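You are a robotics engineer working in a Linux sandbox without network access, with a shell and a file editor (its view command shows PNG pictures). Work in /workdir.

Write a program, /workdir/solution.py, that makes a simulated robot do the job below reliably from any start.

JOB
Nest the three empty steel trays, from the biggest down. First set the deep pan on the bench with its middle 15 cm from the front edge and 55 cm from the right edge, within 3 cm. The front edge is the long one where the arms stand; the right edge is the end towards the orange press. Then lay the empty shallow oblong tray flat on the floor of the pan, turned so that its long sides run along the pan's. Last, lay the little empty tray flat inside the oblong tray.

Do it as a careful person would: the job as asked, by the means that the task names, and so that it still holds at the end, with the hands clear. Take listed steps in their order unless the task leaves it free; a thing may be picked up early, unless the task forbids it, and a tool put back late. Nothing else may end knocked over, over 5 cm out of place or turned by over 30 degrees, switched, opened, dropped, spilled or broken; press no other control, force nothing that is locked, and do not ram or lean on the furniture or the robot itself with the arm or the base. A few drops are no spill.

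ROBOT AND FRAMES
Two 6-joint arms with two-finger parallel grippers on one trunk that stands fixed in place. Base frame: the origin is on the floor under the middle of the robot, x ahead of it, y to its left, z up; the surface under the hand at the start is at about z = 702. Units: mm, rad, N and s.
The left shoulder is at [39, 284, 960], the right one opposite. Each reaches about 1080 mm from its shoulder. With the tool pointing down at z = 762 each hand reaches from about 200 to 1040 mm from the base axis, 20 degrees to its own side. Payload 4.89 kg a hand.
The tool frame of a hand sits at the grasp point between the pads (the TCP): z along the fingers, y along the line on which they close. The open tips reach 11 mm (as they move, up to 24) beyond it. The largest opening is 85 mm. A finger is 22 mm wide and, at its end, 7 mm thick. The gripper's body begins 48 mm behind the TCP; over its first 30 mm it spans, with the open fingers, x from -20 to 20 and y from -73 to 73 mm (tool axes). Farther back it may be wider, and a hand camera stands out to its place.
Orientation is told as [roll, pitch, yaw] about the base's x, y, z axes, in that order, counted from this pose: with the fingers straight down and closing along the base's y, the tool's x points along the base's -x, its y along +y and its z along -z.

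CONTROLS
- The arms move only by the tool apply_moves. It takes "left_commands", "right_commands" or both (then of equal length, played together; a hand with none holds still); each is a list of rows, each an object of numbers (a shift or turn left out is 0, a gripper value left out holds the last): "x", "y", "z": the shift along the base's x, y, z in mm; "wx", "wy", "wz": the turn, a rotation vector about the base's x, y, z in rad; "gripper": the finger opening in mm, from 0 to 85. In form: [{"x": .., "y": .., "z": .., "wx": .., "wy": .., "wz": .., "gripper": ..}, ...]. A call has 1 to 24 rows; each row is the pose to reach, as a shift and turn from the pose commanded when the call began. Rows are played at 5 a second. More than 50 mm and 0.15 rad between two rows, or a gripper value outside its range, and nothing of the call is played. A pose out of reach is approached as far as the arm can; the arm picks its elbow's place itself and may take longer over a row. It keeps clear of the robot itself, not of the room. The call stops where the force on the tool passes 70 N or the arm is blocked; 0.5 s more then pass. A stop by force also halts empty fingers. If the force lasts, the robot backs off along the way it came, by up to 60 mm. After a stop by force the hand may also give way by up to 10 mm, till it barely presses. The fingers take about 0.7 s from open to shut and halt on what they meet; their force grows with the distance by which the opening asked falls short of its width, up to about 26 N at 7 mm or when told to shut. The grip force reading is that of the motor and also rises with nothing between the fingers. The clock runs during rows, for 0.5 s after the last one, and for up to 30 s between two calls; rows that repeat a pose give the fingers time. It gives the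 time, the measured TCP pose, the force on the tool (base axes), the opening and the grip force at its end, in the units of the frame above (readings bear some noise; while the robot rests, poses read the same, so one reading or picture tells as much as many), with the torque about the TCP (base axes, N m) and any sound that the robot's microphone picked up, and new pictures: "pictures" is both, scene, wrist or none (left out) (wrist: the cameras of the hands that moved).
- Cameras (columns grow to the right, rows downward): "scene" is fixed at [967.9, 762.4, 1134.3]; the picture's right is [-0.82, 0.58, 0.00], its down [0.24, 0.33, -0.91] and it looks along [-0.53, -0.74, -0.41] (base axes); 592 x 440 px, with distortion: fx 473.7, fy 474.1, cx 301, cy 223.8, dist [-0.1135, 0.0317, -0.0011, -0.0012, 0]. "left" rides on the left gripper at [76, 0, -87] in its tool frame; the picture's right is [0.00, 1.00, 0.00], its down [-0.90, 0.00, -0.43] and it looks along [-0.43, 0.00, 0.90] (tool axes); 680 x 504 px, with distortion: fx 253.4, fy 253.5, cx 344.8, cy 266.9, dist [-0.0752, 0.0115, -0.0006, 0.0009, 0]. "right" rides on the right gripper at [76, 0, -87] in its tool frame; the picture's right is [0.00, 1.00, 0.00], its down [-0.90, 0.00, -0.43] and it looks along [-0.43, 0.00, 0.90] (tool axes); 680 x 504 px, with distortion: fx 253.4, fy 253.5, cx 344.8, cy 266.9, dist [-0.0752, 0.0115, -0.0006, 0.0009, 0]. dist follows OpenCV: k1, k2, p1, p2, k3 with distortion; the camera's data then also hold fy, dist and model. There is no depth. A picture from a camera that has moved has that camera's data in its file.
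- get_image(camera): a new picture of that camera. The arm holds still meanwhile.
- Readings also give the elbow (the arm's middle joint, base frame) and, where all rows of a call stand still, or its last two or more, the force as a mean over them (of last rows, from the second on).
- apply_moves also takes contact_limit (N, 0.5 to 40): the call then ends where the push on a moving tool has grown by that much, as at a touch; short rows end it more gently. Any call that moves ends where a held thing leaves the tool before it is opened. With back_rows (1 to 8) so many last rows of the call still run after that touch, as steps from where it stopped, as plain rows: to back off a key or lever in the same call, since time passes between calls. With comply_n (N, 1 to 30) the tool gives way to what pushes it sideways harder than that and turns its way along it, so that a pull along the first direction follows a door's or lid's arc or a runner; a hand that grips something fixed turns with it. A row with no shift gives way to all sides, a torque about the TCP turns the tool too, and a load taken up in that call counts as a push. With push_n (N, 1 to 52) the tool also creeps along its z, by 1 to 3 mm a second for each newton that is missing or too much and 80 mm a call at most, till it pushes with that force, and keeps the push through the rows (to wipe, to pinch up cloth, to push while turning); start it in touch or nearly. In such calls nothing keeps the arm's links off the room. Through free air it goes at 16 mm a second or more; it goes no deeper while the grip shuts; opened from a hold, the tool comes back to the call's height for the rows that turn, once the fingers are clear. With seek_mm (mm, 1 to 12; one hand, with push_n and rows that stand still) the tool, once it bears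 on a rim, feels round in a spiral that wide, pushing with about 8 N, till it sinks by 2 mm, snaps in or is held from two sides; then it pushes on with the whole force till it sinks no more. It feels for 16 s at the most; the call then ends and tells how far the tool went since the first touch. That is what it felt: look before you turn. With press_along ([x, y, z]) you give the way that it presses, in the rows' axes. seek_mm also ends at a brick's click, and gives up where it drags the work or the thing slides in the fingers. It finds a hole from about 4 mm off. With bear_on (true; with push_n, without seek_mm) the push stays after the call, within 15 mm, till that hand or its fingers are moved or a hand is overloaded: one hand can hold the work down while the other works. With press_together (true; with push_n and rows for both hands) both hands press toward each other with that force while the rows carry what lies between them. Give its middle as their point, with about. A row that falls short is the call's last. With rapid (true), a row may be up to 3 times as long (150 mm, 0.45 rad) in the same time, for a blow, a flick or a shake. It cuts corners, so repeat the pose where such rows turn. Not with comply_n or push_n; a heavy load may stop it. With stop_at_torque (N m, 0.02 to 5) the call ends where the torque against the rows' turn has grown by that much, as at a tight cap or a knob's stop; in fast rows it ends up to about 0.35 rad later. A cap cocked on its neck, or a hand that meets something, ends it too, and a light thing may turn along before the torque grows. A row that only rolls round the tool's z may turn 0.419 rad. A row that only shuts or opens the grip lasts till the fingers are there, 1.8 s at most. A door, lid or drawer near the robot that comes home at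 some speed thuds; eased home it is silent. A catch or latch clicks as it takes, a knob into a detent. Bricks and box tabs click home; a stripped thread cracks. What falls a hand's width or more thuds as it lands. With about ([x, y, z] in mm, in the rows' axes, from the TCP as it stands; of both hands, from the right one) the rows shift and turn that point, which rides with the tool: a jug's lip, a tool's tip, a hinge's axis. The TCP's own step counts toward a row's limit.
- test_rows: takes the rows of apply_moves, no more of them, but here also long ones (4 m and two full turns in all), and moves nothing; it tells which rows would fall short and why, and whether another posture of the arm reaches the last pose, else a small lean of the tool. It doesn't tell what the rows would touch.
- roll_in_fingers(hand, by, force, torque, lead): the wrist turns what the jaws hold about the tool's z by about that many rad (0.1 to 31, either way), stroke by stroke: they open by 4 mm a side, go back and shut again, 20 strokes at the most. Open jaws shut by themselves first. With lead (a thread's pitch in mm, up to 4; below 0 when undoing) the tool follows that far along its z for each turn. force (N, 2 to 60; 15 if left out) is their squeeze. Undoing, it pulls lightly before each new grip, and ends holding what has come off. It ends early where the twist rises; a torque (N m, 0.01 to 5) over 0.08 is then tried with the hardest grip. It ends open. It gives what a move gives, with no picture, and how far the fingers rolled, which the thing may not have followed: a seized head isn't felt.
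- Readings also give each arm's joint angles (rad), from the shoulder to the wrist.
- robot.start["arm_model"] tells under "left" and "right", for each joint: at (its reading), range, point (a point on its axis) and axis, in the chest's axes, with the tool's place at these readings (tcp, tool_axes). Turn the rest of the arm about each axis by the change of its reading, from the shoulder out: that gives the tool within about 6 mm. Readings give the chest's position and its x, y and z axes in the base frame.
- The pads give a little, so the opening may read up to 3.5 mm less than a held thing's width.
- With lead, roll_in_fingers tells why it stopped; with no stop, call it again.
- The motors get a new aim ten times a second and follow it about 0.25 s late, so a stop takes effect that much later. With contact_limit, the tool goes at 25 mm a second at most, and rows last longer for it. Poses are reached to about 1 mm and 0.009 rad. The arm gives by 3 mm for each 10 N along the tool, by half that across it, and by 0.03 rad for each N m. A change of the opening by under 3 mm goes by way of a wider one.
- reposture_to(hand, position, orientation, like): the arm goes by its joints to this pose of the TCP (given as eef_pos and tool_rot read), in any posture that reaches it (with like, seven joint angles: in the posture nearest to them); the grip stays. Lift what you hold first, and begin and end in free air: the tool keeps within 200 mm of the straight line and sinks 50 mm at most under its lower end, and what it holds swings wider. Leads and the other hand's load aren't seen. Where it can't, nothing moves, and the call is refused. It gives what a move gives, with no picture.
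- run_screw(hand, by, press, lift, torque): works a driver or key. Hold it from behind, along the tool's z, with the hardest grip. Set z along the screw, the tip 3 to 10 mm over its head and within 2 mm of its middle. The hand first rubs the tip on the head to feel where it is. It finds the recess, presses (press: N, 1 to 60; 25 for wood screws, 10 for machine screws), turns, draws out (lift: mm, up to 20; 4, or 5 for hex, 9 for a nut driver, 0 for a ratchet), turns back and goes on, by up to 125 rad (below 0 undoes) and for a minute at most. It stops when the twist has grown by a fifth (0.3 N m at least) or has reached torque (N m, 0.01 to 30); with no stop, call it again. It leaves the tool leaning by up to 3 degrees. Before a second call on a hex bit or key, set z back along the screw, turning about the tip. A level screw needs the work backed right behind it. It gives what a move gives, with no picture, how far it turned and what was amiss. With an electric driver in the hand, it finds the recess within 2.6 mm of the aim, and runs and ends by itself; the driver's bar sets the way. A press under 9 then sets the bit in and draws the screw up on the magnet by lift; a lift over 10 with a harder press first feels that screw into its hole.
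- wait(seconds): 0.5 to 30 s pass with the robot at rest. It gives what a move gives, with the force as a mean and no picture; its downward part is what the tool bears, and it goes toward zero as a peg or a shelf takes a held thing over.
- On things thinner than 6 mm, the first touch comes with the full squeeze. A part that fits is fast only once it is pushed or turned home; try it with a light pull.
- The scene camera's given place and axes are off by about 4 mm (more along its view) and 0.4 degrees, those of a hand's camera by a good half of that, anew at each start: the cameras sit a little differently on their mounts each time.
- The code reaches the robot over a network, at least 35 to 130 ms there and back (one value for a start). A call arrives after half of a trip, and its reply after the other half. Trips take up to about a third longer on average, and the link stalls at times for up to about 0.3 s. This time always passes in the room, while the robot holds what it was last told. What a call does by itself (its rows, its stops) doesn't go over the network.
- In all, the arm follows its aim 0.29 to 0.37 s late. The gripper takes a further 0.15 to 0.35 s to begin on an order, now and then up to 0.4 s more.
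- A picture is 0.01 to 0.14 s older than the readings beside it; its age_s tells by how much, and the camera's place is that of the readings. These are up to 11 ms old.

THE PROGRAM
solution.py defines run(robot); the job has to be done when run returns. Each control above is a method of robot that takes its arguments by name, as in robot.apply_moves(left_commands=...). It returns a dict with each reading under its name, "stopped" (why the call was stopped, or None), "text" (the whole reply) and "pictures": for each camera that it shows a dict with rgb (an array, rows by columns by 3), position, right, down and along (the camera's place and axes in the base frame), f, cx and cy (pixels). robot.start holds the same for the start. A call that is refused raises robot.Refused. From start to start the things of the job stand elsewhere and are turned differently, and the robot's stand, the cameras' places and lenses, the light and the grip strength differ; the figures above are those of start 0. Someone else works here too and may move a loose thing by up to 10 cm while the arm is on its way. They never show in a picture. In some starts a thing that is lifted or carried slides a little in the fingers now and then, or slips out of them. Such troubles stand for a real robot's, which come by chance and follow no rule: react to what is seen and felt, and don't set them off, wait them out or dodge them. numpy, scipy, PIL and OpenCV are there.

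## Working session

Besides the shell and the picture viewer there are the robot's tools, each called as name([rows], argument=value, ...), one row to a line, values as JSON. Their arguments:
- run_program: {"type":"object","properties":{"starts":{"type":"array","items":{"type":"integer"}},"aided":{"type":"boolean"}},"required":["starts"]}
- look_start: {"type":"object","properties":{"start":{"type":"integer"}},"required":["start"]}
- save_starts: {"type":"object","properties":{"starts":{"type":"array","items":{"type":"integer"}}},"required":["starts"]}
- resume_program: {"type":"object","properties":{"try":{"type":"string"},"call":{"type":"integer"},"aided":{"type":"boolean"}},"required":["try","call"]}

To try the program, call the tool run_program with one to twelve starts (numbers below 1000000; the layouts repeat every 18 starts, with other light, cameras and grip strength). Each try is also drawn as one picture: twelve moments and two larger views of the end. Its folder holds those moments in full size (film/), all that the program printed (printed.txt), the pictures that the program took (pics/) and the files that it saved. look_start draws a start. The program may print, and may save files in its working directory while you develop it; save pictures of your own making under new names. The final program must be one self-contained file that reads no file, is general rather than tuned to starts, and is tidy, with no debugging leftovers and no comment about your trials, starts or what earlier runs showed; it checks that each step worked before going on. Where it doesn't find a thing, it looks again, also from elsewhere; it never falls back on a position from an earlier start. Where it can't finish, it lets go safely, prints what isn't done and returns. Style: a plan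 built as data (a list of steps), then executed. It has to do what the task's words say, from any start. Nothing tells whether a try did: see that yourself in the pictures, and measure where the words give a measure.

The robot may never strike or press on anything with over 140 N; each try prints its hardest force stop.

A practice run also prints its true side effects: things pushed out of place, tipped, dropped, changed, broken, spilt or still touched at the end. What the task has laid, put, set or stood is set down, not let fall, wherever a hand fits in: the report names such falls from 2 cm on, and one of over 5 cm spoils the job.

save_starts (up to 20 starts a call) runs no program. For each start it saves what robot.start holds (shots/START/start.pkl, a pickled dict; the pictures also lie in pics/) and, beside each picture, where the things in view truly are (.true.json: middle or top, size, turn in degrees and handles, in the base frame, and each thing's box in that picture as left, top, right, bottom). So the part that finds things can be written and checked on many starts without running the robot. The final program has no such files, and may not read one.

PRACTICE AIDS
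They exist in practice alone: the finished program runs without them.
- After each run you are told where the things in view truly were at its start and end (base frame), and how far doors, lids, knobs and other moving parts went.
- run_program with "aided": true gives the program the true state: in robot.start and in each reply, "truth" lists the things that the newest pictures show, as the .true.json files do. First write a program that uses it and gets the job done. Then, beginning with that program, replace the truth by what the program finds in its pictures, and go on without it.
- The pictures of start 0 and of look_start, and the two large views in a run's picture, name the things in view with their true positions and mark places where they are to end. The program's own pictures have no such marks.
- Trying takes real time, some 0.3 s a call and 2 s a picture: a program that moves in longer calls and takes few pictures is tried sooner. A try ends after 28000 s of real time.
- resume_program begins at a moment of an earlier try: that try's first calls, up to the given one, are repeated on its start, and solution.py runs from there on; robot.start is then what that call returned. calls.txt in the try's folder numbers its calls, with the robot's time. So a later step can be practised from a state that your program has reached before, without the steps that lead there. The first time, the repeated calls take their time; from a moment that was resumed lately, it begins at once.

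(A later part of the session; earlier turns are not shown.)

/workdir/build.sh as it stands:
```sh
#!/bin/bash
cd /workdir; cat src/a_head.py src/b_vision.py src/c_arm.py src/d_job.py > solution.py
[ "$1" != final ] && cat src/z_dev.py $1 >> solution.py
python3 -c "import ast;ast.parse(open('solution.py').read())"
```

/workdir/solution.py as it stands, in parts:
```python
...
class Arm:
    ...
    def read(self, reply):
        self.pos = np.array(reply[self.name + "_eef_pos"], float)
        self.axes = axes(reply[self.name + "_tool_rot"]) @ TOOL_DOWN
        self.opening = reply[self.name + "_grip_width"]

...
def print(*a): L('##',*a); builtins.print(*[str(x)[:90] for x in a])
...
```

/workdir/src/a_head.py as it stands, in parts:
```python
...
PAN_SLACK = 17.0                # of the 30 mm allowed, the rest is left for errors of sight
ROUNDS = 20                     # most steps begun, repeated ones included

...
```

```bash
cd /workdir && sed -n '/def find(self/,/def best_flat/p' src/d_job.py; cat summ.py; python3 summ.py runs/011_start* | cut -c1-220 | head -120
```

```text
    def find(self, tray):
        """Find a tray and note its pose; gives the hand that hovers over it, and that hand's view."""
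        tried = []
        for xy in self.places_to_try(tray):
            if all(np.linalg.norm(xy - before) > 40 for before in tried):
                tried.append(xy)
                found = self.locate(tray, xy)
                if found:
                    return found
        raise Setback(f"the {tray.name} was not found")

    def locate(self, tray, xy):
        """Look closely for a tray round xy, lying flat on the bench or else any way."""
        for _ in range(3):
            hand = self.hand_for(tray, xy)
            view = self.look_at(hand, xy)
            pose, sure = self.best_flat(view, tray, xy, 130)
            if pose is None or np.linalg.norm(pose[:2] - xy) < 25:
                break
            xy = pose[:2]
        if not (sure and self.clear_of_pan(tray, pose)):
            views = [view] + [self.look_at(hand, xy, aside) for aside in ((70, 75), (10, -75))]
            score, pose = fit_askew(views, tray, xy, 210)
            if score < 0.8 or weakest_side(views, tray, pose) < 0.3:
                return None
            if tilt(pose) < LEVEL and abs(pose[2] - tray.height - BENCH_Z) < 6:
                _, pose = refine(views, tray, flat_pose(tray, pose, pose[5]), [2, 2, 1.5, 0, 0, 0.02])
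                pose = flat_pose(tray, pose, pose[5])
        self.note(tray, pose)
        return hand, view

    def best_flat(self, view, tray, xy, radius, base=BENCH_Z):
import sys,re,glob,numpy as np
# one-screen digest of dev logs
for d in sys.argv[1:]:
    t=open(d+'/log.txt').read(); L=t.split('\n')
    print('==',d,re.findall(r' (\d+ t[\d.]+) ',t)[-1])
    last={}
    for l in L:
        m=re.search(r'TRUE (\w+ \w+) (.*)',l)
        if m: last[m[1]]=m[2]
        if l.startswith('##') and 'Step' not in l or 'Traceback' in l or 'Error' in l or 'fit_askew' in l or ('test ' in l and 'every row' not in l): print('  ',l.strip()[:170])
    print('  ',last)
    def col(pat): return [float(x) for x in re.findall(pat,t)]
    for n in('deep pan','oblong tray','little tray'):
        print('  ',n[:6],'loc',col(r'fit_flat locate %s ([\d.]+)'%n),'w',col(r'weakest_side locate %s (-?[\d.]+)'%n),'conf',col(r'refine confirm %s ([\d.]+)'%n),'in w',col(r'weakest_side lies_in %s (-?[\d.]+)'%n),'see',col(r'weakest_side see_pan %s (-?[\d.]+)'%n))
== runs/011_start12 77 t119.0
   ## Done: the three trays are nested at the pan's place.
   {'wash pan': '[584.0, -122.0, 727.0] y 0 tilt 0 [702.0, 752.0]', 'bolt tray': '[586.0, -130.0, 716.0] y 0 tilt 0 [706.0, 726.0]', 'seal tray': '[585.0, -125.0, 717.0] y 0 tilt 0 [710.0, 724.0]'}
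   deep p loc [] w [] conf [1.02] in w [] see [1.07, 1.09]
   oblong loc [] w [] conf [1.09] in w [] see []
   little loc [] w [] conf [0.97] in w [] see []
== runs/011_start13 78 t126.3
   ## Done: the three trays are nested at the pan's place.
   {'wash pan': '[596.0, -117.0, 727.0] y 0 tilt 0 [702.0, 752.0]', 'bolt tray': '[593.0, -125.0, 716.0] y 0 tilt 0 [706.0, 726.0]', 'seal tray': '[593.0, -118.0, 717.0] y 0 tilt 0 [710.0, 724.0]'}
   deep p loc [] w [] conf [0.88] in w [] see [1.28, 1.21]
   oblong loc [] w [] conf [1.08] in w [] see []
   little loc [] w [] conf [0.98] in w [] see []
== runs/011_start14 78 t117.9
   ## Done: the three trays are nested at the pan's place.
   {'wash pan': '[641.0, -117.0, 727.0] y 0 tilt 0 [702.0, 752.0]', 'bolt tray': '[641.0, -124.0, 716.0] y 0 tilt 0 [706.0, 726.0]', 'seal tray': '[643.0, -115.0, 717.0] y -1 tilt 0 [710.0, 724.0]'}
   deep p loc [] w [] conf [1.04] in w [] see [1.14, 1.08]
   oblong loc [] w [] conf [1.18] in w [] see []
   little loc [] w [] conf [1.0] in w [] see []
== runs/011_start16 138 t194.6
   ## Setback: the deep pan slipped out of the fingers
   ## Setback: the deep pan slipped out of the fingers
   ## Setback: the deep pan slipped out of the fingers
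   ## Setback: the deep pan slipped out of the fingers
   ## Done: the three trays are nested at the pan's place.
   {'wash pan': '[637.0, -175.0, 727.0] y 0 tilt 0 [702.0, 752.0]', 'bolt tray': '[638.0, -183.0, 716.0] y 1 tilt 0 [706.0, 726.0]', 'seal tray': '[638.0, -179.0, 717.0] y 1 tilt 0 [710.0, 724.0]'}
   deep p loc [] w [] conf [1.0, 0.98, 0.96, 0.94, 0.95] in w [] see [0.97, 1.06]
   oblong loc [] w [] conf [1.14] in w [] see []
   little loc [] w [] conf [0.96] in w [] see []
== runs/011_start8 103 t154.4
   ## Setback: the oblong tray slipped out of the fingers
   ## Setback: the oblong tray has been moved
   ## Done: the three trays are nested at the pan's place.
   {'wash pan': '[588.0, -126.0, 727.0] y 0 tilt 0 [702.0, 752.0]', 'bolt tray': '[589.0, -133.0, 716.0] y 0 tilt 0 [706.0, 726.0]', 'seal tray': '[591.0, -128.0, 717.0] y 0 tilt 0 [710.0, 724.0]'}
   deep p loc [] w [] conf [0.92] in w [] see [1.14, 1.23]
   oblong loc [] w [] conf [1.05, 0.43, 1.22] in w [] see []
   little loc [] w [] conf [1.01] in w [] see []
== runs/011_start9 97 t153.4
   ## Setback: the little tray slipped out of the fingers
   ## Done: the three trays are nested at the pan's place.
   {'wash pan': '[641.0, -121.0, 727.0] y 0 tilt 0 [702.0, 752.0]', 'bolt tray': '[640.0, -127.0, 716.0] y 0 tilt 0 [706.0, 726.0]', 'seal tray': '[642.0, -122.0, 717.0] y 0 tilt 0 [710.0, 724.0]'}
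   deep p loc [] w [] conf [1.05] in w [] see [1.18, 1.06]
   oblong loc [] w [] conf [0.96] in w [] see []
   little loc [] w [] conf [0.99, 1.01] in w [] see []
```

```bash
cd /workdir && sed -i 's/^ROUNDS = 20  /ROUNDS = 25  /' src/a_head.py && python3 - <<'E'
import re
for f in 'a_head b_vision c_arm'.split():
    p=f'src/{f}.py'; t=open(p).read().rstrip('\n')
    t+= '\n\n' if f=='a_head' else '\n\n\n'
    open(p,'w').write(t)
E
./build.sh final && wc -l solution.py && python3 -m pyflakes solution.py 2>&1 | head; awk 'length>120' solution.py; grep -n -i "truth\|open(\|pickle\|debug\|start [0-9]" solution.py; python3 - <<'E'
import ast,re
t=open('/workdir/solution.py').read()
names=set()
for n in ast.walk(ast.parse(t)):
    if isinstance(n,(ast.FunctionDef,ast.ClassDef)): names.add(n.name)
for m in re.finditer(r'^([A-Z_, ]+) =',t,re.M):
    names|={x.strip() for x in m[1].split(',')}
print([n for n in names if len(re.findall(r'\b'+n+r'\b',t))<2])
E
```

```text
1008 solution.py
python3.13: No module named pyflakes
[]
```

run_program(starts=[108,109,110,111,115,125])

```text
start 108: the program ran to its end; ended at 119 s after 81 calls; force stops 0; side effects: none; picture: runs/012_start108/film.png
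truly, at the start (base frame, mm): wash pan middle [664.0, 117.0, 727.0], turned 180.0 degrees; bare front strip top [620.0, 0.0, 702.0], turned 180.0 degrees; bolt tray middle [567.0, 321.0, 712.0], turned -14.0 degrees; wash pan top [664.0, 117.0, 705.0], turned 180.0 degrees; seal tray middle [600.0, -507.0, 709.0], turned 150.0 degrees; bolt tray top [567.0, 321.0, 705.0], turned -14.0 degrees; wire hook middle [810.0, -475.0, 704.0], turned -155.0 degrees; cam bearing cap middle [815.0, 175.0, 713.0], turned 180.0 degrees; cam bearing cap middle [817.0, 217.0, 713.0], turned 179.0 degrees; fifth valve guide middle [1048.0, -265.0, 839.0], slid to 0.0 (shut 0.0, open 1.0); sixth valve guide middle [1053.0, -314.0, 839.0], slid to 0.0 (shut 0.0, open 1.0); fourth valve guide middle [1043.0, -217.0, 839.0], slid to 0.0 (shut 0.0, open 1.0); cam bearing cap middle [813.0, 259.0, 713.0], turned 179.0 degrees; seventh valve guide middle [1058.0, -362.0, 839.0], slid to 0.0 (shut 0.0, open 1.0); third valve guide middle [1037.0, -168.0, 839.0], slid to 0.0 (shut 0.0, open 1.0); cam bearing cap middle [818.0, 301.0, 713.0], turned -179.0 degrees
truly, at the end (base frame, mm): wash pan middle [635.0, -168.0, 727.0], turned -180.0 degrees; bare front strip top [620.0, 0.0, 702.0], turned 180.0 degrees; bolt tray middle [633.0, -175.0, 716.0], turned 0.0 degrees; wash pan top [635.0, -168.0, 705.0], turned -180.0 degrees; seal tray middle [633.0, -166.0, 717.0], turned -180.0 degrees; bolt tray top [633.0, -175.0, 709.0], turned 0.0 degrees; cam bearing cap middle [816.0, 343.0, 713.0], turned -178.0 degrees; cam bearing cap middle [818.0, 301.0, 713.0], turned -179.0 degrees; cam bearing cap middle [813.0, 259.0, 713.0], turned 179.0 degrees; wire hook middle [810.0,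 -475.0, 704.0], turned -155.0 degrees; cam bearing cap middle [817.0, 217.0, 713.0], turned 179.0 degrees; cam bearing cap middle [815.0, 175.0, 713.0], turned 180.0 degrees; spring retainer middle [919.0, 339.0, 710.0], turned 180.0 degrees; spring retainer middle [919.0, 287.0, 710.0], turned 180.0 degrees; spring retainer middle [919.0, 389.0, 710.0], turned 180.0 degrees; wire brush middle [780.0, 625.0, 722.0], turned -90.0 degrees
truly, parts that move: fifth valve guide slides from 0 (shut) to 1 (open) mm: 0 at the start, 0 to 0 on the way, 0 at the end; sixth valve guide slides from 0 (shut) to 1 (open) mm: 0 at the start, 0 to 0 on the way, 0 at the end; fourth valve guide slides from 0 (shut) to 1 (open) mm: 0 at the start, 0 to 0 on the way, 0 at the end; seventh valve guide slides from 0 (shut) to 1 (open) mm: 0 at the start, 0 to 0 on the way, 0 at the end; third valve guide slides from 0 (shut) to 1 (open) mm: 0 at the start, 0 to 0 on the way, 0 at the end; first valve guide slides from 0 (shut) to 1 (open) mm: 0 at the start, 0 to 0 on the way, 0 at the end; second valve guide slides from 0 (shut) to 1 (open) mm: 0 at the start, 0 to 0 on the way, 0 at the end
Step: set the deep pan at its place on the bench
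Step: lay the oblong tray flat in the pan
Step: lay the little tray flat in the oblong tray
Done: the three trays are nested at the pan's place.

start 109: the program ran to its end; ended at 126 s after 82 calls; force stops 0; side effects: none; picture: runs/012_start109/film.png
truly, at the start (base frame, mm): wash pan middle [596.0, 251.0, 727.0], turned 180.0 degrees; bare front strip top [620.0, 50.0, 702.0], turned 180.0 degrees; bolt tray middle [638.0, 516.0, 712.0], turned -76.0 degrees; wash pan top [596.0, 251.0, 705.0], turned 180.0 degrees; seal tray middle [561.0, -473.0, 709.0], turned -89.0 degrees; bolt tray top [638.0, 516.0, 705.0], turned -76.0 degrees; wire hook middle [810.0, -425.0, 704.0], turned -155.0 degrees; cam bearing cap middle [813.0, 309.0, 713.0], turned 179.0 degrees; cam bearing cap middle [817.0, 267.0, 713.0], turned 179.0 degrees; cam bearing cap middle [818.0, 351.0, 713.0], turned -179.0 degrees; cam bearing cap middle [815.0, 225.0, 713.0], turned 180.0 degrees; cam bearing cap middle [816.0, 393.0, 713.0], turned -178.0 degrees; sixth valve guide middle [1053.0, -264.0, 839.0], slid to 0.0 (shut 0.0, open 1.0); seventh valve guide middle [1058.0, -312.0, 839.0], slid to 0.0 (shut 0.0, open 1.0); grey rag middle [1057.0, -394.0, 834.0]; cylinder head middle [1054.0, -185.0, 806.0], turned -174.0 degrees
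truly, at the end (base frame, mm): wash pan middle [636.0, -121.0, 727.0], turned 180.0 degrees; bare front strip top [620.0, 50.0, 702.0], turned 180.0 degrees; bolt tray middle [638.0, -130.0, 716.0], turned 0.0 degrees; wash pan top [636.0, -121.0, 705.0], turned 180.0 degrees; seal tray middle [639.0, -123.0, 717.0], turned -1.0 degrees; bolt tray top [638.0, -130.0, 709.0], turned 0.0 degrees; cam bearing cap middle [813.0, 309.0, 713.0], turned 179.0 degrees; cam bearing cap middle [818.0, 351.0, 713.0], turned -179.0 degrees; cam bearing cap middle [816.0, 393.0, 713.0], turned -178.0 degrees; cam bearing cap middle [817.0, 267.0, 713.0], turned 179.0 degrees; wire hook middle [810.0, -425.0, 704.0], turned -155.0 degrees; cam bearing cap middle [815.0, 225.0, 713.0], turned 180.0 degrees; mobile phone middle [828.0, -595.0, 706.0], turned -172.0 degrees; spring retainer middle [919.0, 337.0, 710.0], turned 180.0 degrees; spring retainer middle [920.0, 291.0, 710.0], turned 180.0 degrees; spring retainer middle [919.0, 389.0, 710.0], turned 180.0 degrees
truly, parts that move: sixth valve guide slides from 0 (shut) to 1 (open) mm: 0 at the start, 0 to 0 on the way, 0 at the end; seventh valve guide slides from 0 (shut) to 1 (open) mm: 0 at the start, 0 to 0 on the way, 0 at the end; third valve guide slides from 0 (shut) to 1 (open) mm: 0 at the start, 0 to 0 on the way, 0 at the end
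Step: set the deep pan at its place on the bench
Step: lay the oblong tray flat in the pan
Step: lay the little tray flat in the oblong tray
Done: the three trays are nested at the pan's place.

start 110: the program ran to its end; ended at 125 s after 87 calls; force stops 0; side effects: none; picture: runs/012_start110/film.png
truly, at the start (base frame, mm): wash pan middle [547.0, 172.0, 727.0], turned 180.0 degrees; bare front strip top [570.0, 100.0, 702.0], turned 180.0 degrees; bolt tray middle [526.0, 450.0, 712.0], turned -146.0 degrees; wash pan top [547.0, 172.0, 705.0], turned 180.0 degrees; seal tray middle [590.0, -334.0, 709.0], turned 145.0 degrees; bolt tray top [526.0, 450.0, 705.0], turned -146.0 degrees; wire hook middle [760.0, -375.0, 704.0], turned -155.0 degrees; cam bearing cap middle [765.0, 275.0, 713.0], turned 180.0 degrees; cam bearing cap middle [768.0, 317.0, 713.0], turned 179.0 degrees; cam bearing cap middle [763.0, 359.0, 713.0], turned 179.0 degrees; fifth valve guide middle [998.0, -165.0, 839.0], slid to 0.0 (shut 0.0, open 1.0); fourth valve guide middle [993.0, -117.0, 839.0], slid to 0.0 (shut 0.0, open 1.0); sixth valve guide middle [1003.0, -214.0, 839.0], slid to 0.0 (shut 0.0, open 1.0); third valve guide middle [987.0, -68.0, 839.0], slid to 0.0 (shut 0.0, open 1.0); cam bearing cap middle [768.0, 401.0, 713.0], turned -179.0 degrees; seventh valve guide middle [1008.0, -262.0, 839.0], slid to 0.0 (shut 0.0, open 1.0)
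truly, at the end (base frame, mm): wash pan middle [594.0, -66.0, 727.0], turned 180.0 degrees; bare front strip top [570.0, 100.0, 702.0], turned 180.0 degrees; bolt tray middle [595.0, -80.0, 716.0], turned 179.0 degrees; wash pan top [594.0, -66.0, 705.0], turned 180.0 degrees; seal tray middle [597.0, -73.0, 717.0], turned 178.0 degrees; bolt tray top [595.0, -80.0, 709.0], turned 179.0 degrees; cam bearing cap middle [763.0, 359.0, 713.0], turned 179.0 degrees; cam bearing cap middle [768.0, 317.0, 713.0], turned 179.0 degrees; cam bearing cap middle [765.0, 275.0, 713.0], turned 180.0 degrees; cam bearing cap middle [768.0, 401.0, 713.0], turned -179.0 degrees; wire hook middle [760.0, -375.0, 704.0], turned -155.0 degrees; cam bearing cap middle [766.0, 443.0, 713.0], turned -178.0 degrees; mobile phone middle [778.0, -545.0, 706.0], turned -172.0 degrees; spring retainer middle [871.0, 341.0, 710.0], turned 180.0 degrees; spring retainer middle [869.0, 387.0, 710.0], turned 180.0 degrees; spring retainer middle [869.0, 439.0, 710.0], turned 180.0 degrees
truly, parts that move: fifth valve guide slides from 0 (shut) to 1 (open) mm: 0 at the start, 0 to 0 on the way, 0 at the end; fourth valve guide slides from 0 (shut) to 1 (open) mm: 0 at the start, 0 to 0 on the way, 0 at the end; sixth valve guide slides from 0 (shut) to 1 (open) mm: 0 at the start, 0 to 0 on the way, 0 at the end; third valve guide slides from 0 (shut) to 1 (open) mm: 0 at the start, 0 to 0 on the way, 0 at the end; seventh valve guide slides from 0 (shut) to 1 (open) mm: 0 at the start, 0 to 0 on the way, 0 at the end; second valve guide slides from 0 (shut) to 1 (open) mm: 0 at the start, 0 to 0 on the way, 0 at the end
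Step: set the deep pan at its place on the bench
Setback: the deep pan has been moved
Step: set the deep pan at its place on the bench
Step: lay the oblong tray flat in the pan
Step: lay the little tray flat in the oblong tray
Done: the three trays are nested at the pan's place.

start 111: the program ran to its end; ended at 121 s after 79 calls; force stops 0; side effects: none; picture: runs/012_start111/film.png
truly, at the start (base frame, mm): wash pan middle [558.0, 74.0, 727.0], turned -180.0 degrees; bare front strip top [570.0, 0.0, 702.0], turned -180.0 degrees; bolt tray middle [542.0, 363.0, 712.0], turned 30.0 degrees; wash pan top [558.0, 74.0, 705.0], turned -180.0 degrees; seal tray middle [494.0, -513.0, 709.0], turned 128.0 degrees; bolt tray top [542.0, 363.0, 705.0], turned 30.0 degrees; cam bearing cap middle [763.0, 259.0, 713.0], turned 179.0 degrees; cam bearing cap middle [767.0, 217.0, 713.0], turned 179.0 degrees; cam bearing cap middle [765.0, 175.0, 713.0], turned 180.0 degrees; cam bearing cap middle [768.0, 301.0, 713.0], turned -179.0 degrees; cam bearing cap middle [765.0, 343.0, 713.0], turned -178.0 degrees; spring retainer middle [870.0, 242.0, 710.0], turned -180.0 degrees; spring retainer middle [868.0, 288.0, 710.0], turned -180.0 degrees; spring retainer middle [868.0, 340.0, 710.0], turned -180.0 degrees; spring retainer middle [910.0, 241.0, 710.0], turned -180.0 degrees; spring retainer middle [869.0, 389.0, 710.0], turned -180.0 degrees
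truly, at the end (base frame, mm): wash pan middle [596.0, -166.0, 727.0], turned 180.0 degrees; bare front strip top [570.0, 0.0, 702.0], turned -180.0 degrees; bolt tray middle [596.0, -174.0, 716.0], turned -1.0 degrees; wash pan top [596.0, -166.0, 705.0], turned 180.0 degrees; seal tray middle [598.0, -168.0, 717.0], turned 179.0 degrees; bolt tray top [596.0, -174.0, 709.0], turned -1.0 degrees; cam bearing cap middle [765.0, 343.0, 713.0], turned -178.0 degrees; cam bearing cap middle [768.0, 301.0, 713.0], turned -179.0 degrees; cam bearing cap middle [763.0, 259.0, 713.0], turned 179.0 degrees; wire hook middle [760.0, -475.0, 704.0], turned -155.0 degrees; cam bearing cap middle [767.0, 217.0, 713.0], turned 179.0 degrees; cam bearing cap middle [765.0, 175.0, 713.0], turned 180.0 degrees; spring retainer middle [868.0, 340.0, 710.0], turned -180.0 degrees; spring retainer middle [868.0, 288.0, 710.0], turned -180.0 degrees; spring retainer middle [869.0, 389.0, 710.0], turned -180.0 degrees; spring retainer middle [870.0, 242.0, 710.0], turned -180.0 degrees
truly, parts that move: sixth valve guide slides from 0 (shut) to 1 (open) mm: 0 at the start, 0 to 0 on the way, 0 at the end; fifth valve guide slides from 0 (shut) to 1 (open) mm: 0 at the start, 0 to 0 on the way, 0 at the end
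Step: set the deep pan at its place on the bench
Step: lay the oblong tray flat in the pan
Step: lay the little tray flat in the oblong tray
Done: the three trays are nested at the pan's place.

start 115: the program ran to its end; ended at 129 s after 79 calls; force stops 0; side effects: none; picture: runs/012_start115/film.png
truly, at the start (base frame, mm): wash pan middle [625.0, 162.0, 727.0], turned 180.0 degrees; bare front strip top [620.0, 50.0, 702.0], turned 180.0 degrees; bolt tray middle [607.0, 567.0, 712.0], turned -98.0 degrees; wash pan top [625.0, 162.0, 705.0], turned 180.0 degrees; seal tray middle [582.0, -502.0, 709.0], turned 79.0 degrees; bolt tray top [607.0, 567.0, 705.0], turned -98.0 degrees; cam bearing cap middle [813.0, 309.0, 713.0], turned 179.0 degrees; cam bearing cap middle [817.0, 267.0, 713.0], turned 179.0 degrees; cam bearing cap middle [815.0, 225.0, 713.0], turned 180.0 degrees; cam bearing cap middle [818.0, 351.0, 713.0], turned -179.0 degrees; cam bearing cap middle [816.0, 393.0, 713.0], turned -178.0 degrees
truly, at the end (base frame, mm): wash pan middle [637.0, -118.0, 727.0], turned 180.0 degrees; bare front strip top [620.0, 50.0, 702.0], turned 180.0 degrees; bolt tray middle [636.0, -125.0, 716.0], turned -180.0 degrees; wash pan top [637.0, -118.0, 705.0], turned 180.0 degrees; seal tray middle [638.0, -118.0, 717.0], turned -1.0 degrees; bolt tray top [636.0, -125.0, 709.0], turned -180.0 degrees; cam bearing cap middle [813.0, 309.0, 713.0], turned 179.0 degrees; cam bearing cap middle [818.0, 351.0, 713.0], turned -179.0 degrees; cam bearing cap middle [816.0, 393.0, 713.0], turned -178.0 degrees; cam bearing cap middle [817.0, 267.0, 713.0], turned 179.0 degrees; wire hook middle [810.0, -425.0, 704.0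], turned -155.0 degrees; cam bearing cap middle [815.0, 225.0, 713.0], turned 180.0 degrees; mobile phone middle [828.0, -595.0, 706.0], turned -172.0 degrees; spring retainer middle [919.0, 337.0, 710.0], turned 180.0 degrees; spring retainer middle [920.0, 291.0, 710.0], turned 180.0 degrees; spring retainer middle [919.0, 389.0, 710.0], turned 180.0 degrees
truly, parts that move: fifth valve guide slides from 0 (shut) to 1 (open) mm: 0 at the start, 0 to 0 on the way, 0 at the end; sixth valve guide slides from 0 (shut) to 1 (open) mm: 0 at the start, 0 to 0 on the way, 0 at the end
Step: set the deep pan at its place on the bench
Step: lay the oblong tray flat in the pan
Step: lay the little tray flat in the oblong tray
Done: the three trays are nested at the pan's place.

start 125: the program ran to its end; ended at 137 s after 91 calls; force stops 0; side effects: none; picture: runs/012_start125/film.png
truly, at the start (base frame, mm): wash pan middle [600.0, 125.0, 727.0], turned 180.0 degrees; bare front strip top [620.0, 50.0, 702.0], turned 180.0 degrees; bolt tray middle [633.0, 442.0, 712.0], turned -4.0 degrees; wash pan top [600.0, 125.0, 705.0], turned 180.0 degrees; seal tray middle [581.0, -337.0, 709.0], turned 144.0 degrees; bolt tray top [633.0, 442.0, 705.0], turned -4.0 degrees; cam bearing cap middle [818.0, 351.0, 713.0], turned -179.0 degrees; cam bearing cap middle [813.0, 309.0, 713.0], turned 179.0 degrees; cam bearing cap middle [816.0, 393.0, 713.0], turned -178.0 degrees; cam bearing cap middle [817.0, 267.0, 713.0], turned 179.0 degrees; cam bearing cap middle [815.0, 225.0, 713.0], turned 180.0 degrees; spring retainer middle [919.0, 337.0, 710.0], turned 180.0 degrees; spring retainer middle [919.0, 389.0, 710.0], turned 180.0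 degrees; spring retainer middle [920.0, 291.0, 710.0], turned 180.0 degrees; spring retainer middle [919.0, 439.0, 710.0], turned 180.0 degrees; spring retainer middle [960.0, 340.0, 710.0], turned 180.0 degrees
truly, at the end (base frame, mm): wash pan middle [638.0, -118.0, 727.0], turned 180.0 degrees; bare front strip top [620.0, 50.0, 702.0], turned 180.0 degrees; bolt tray middle [638.0, -127.0, 716.0], turned 0.0 degrees; wash pan top [638.0, -118.0, 705.0], turned 180.0 degrees; seal tray middle [638.0, -119.0, 717.0], turned 180.0 degrees; bolt tray top [638.0, -127.0, 709.0], turned 0.0 degrees; cam bearing cap middle [813.0, 309.0, 713.0], turned 179.0 degrees; cam bearing cap middle [818.0, 351.0, 713.0], turned -179.0 degrees; cam bearing cap middle [816.0, 393.0, 713.0], turned -178.0 degrees; cam bearing cap middle [817.0, 267.0, 713.0], turned 179.0 degrees; wire hook middle [810.0, -425.0, 704.0], turned -155.0 degrees; cam bearing cap middle [815.0, 225.0, 713.0], turned 180.0 degrees; mobile phone middle [828.0, -595.0, 706.0], turned -172.0 degrees; spring retainer middle [919.0, 337.0, 710.0], turned 180.0 degrees; spring retainer middle [920.0, 291.0, 710.0], turned 180.0 degrees; spring retainer middle [919.0, 389.0, 710.0], turned 180.0 degrees
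truly, parts that move: fourth valve guide slides from 0 (shut) to 1 (open) mm: 0 at the start, 0 to 0 on the way, 0 at the end; third valve guide slides from 0 (shut) to 1 (open) mm: 0 at the start, 0 to 0 on the way, 0 at the end; second valve guide slides from 0 (shut) to 1 (open) mm: 0 at the start, 0 to 0 on the way, 0 at the end; fifth valve guide slides from 0 (shut) to 1 (open) mm: 0 at the start, 0 to 0 on the way, 0 at the end; sixth valve guide slides from 0 (shut) to 1 (open) mm: 0 at the start, 0 to 0 on the way, 0 at the end
Step: set the deep pan at its place on the bench
Step: lay the oblong tray flat in the pan
Setback: the oblong tray has been moved
Step: lay the oblong tray flat in the pan
Step: lay the little tray flat in the oblong tray
Done: the three trays are nested at the pan's place.
```

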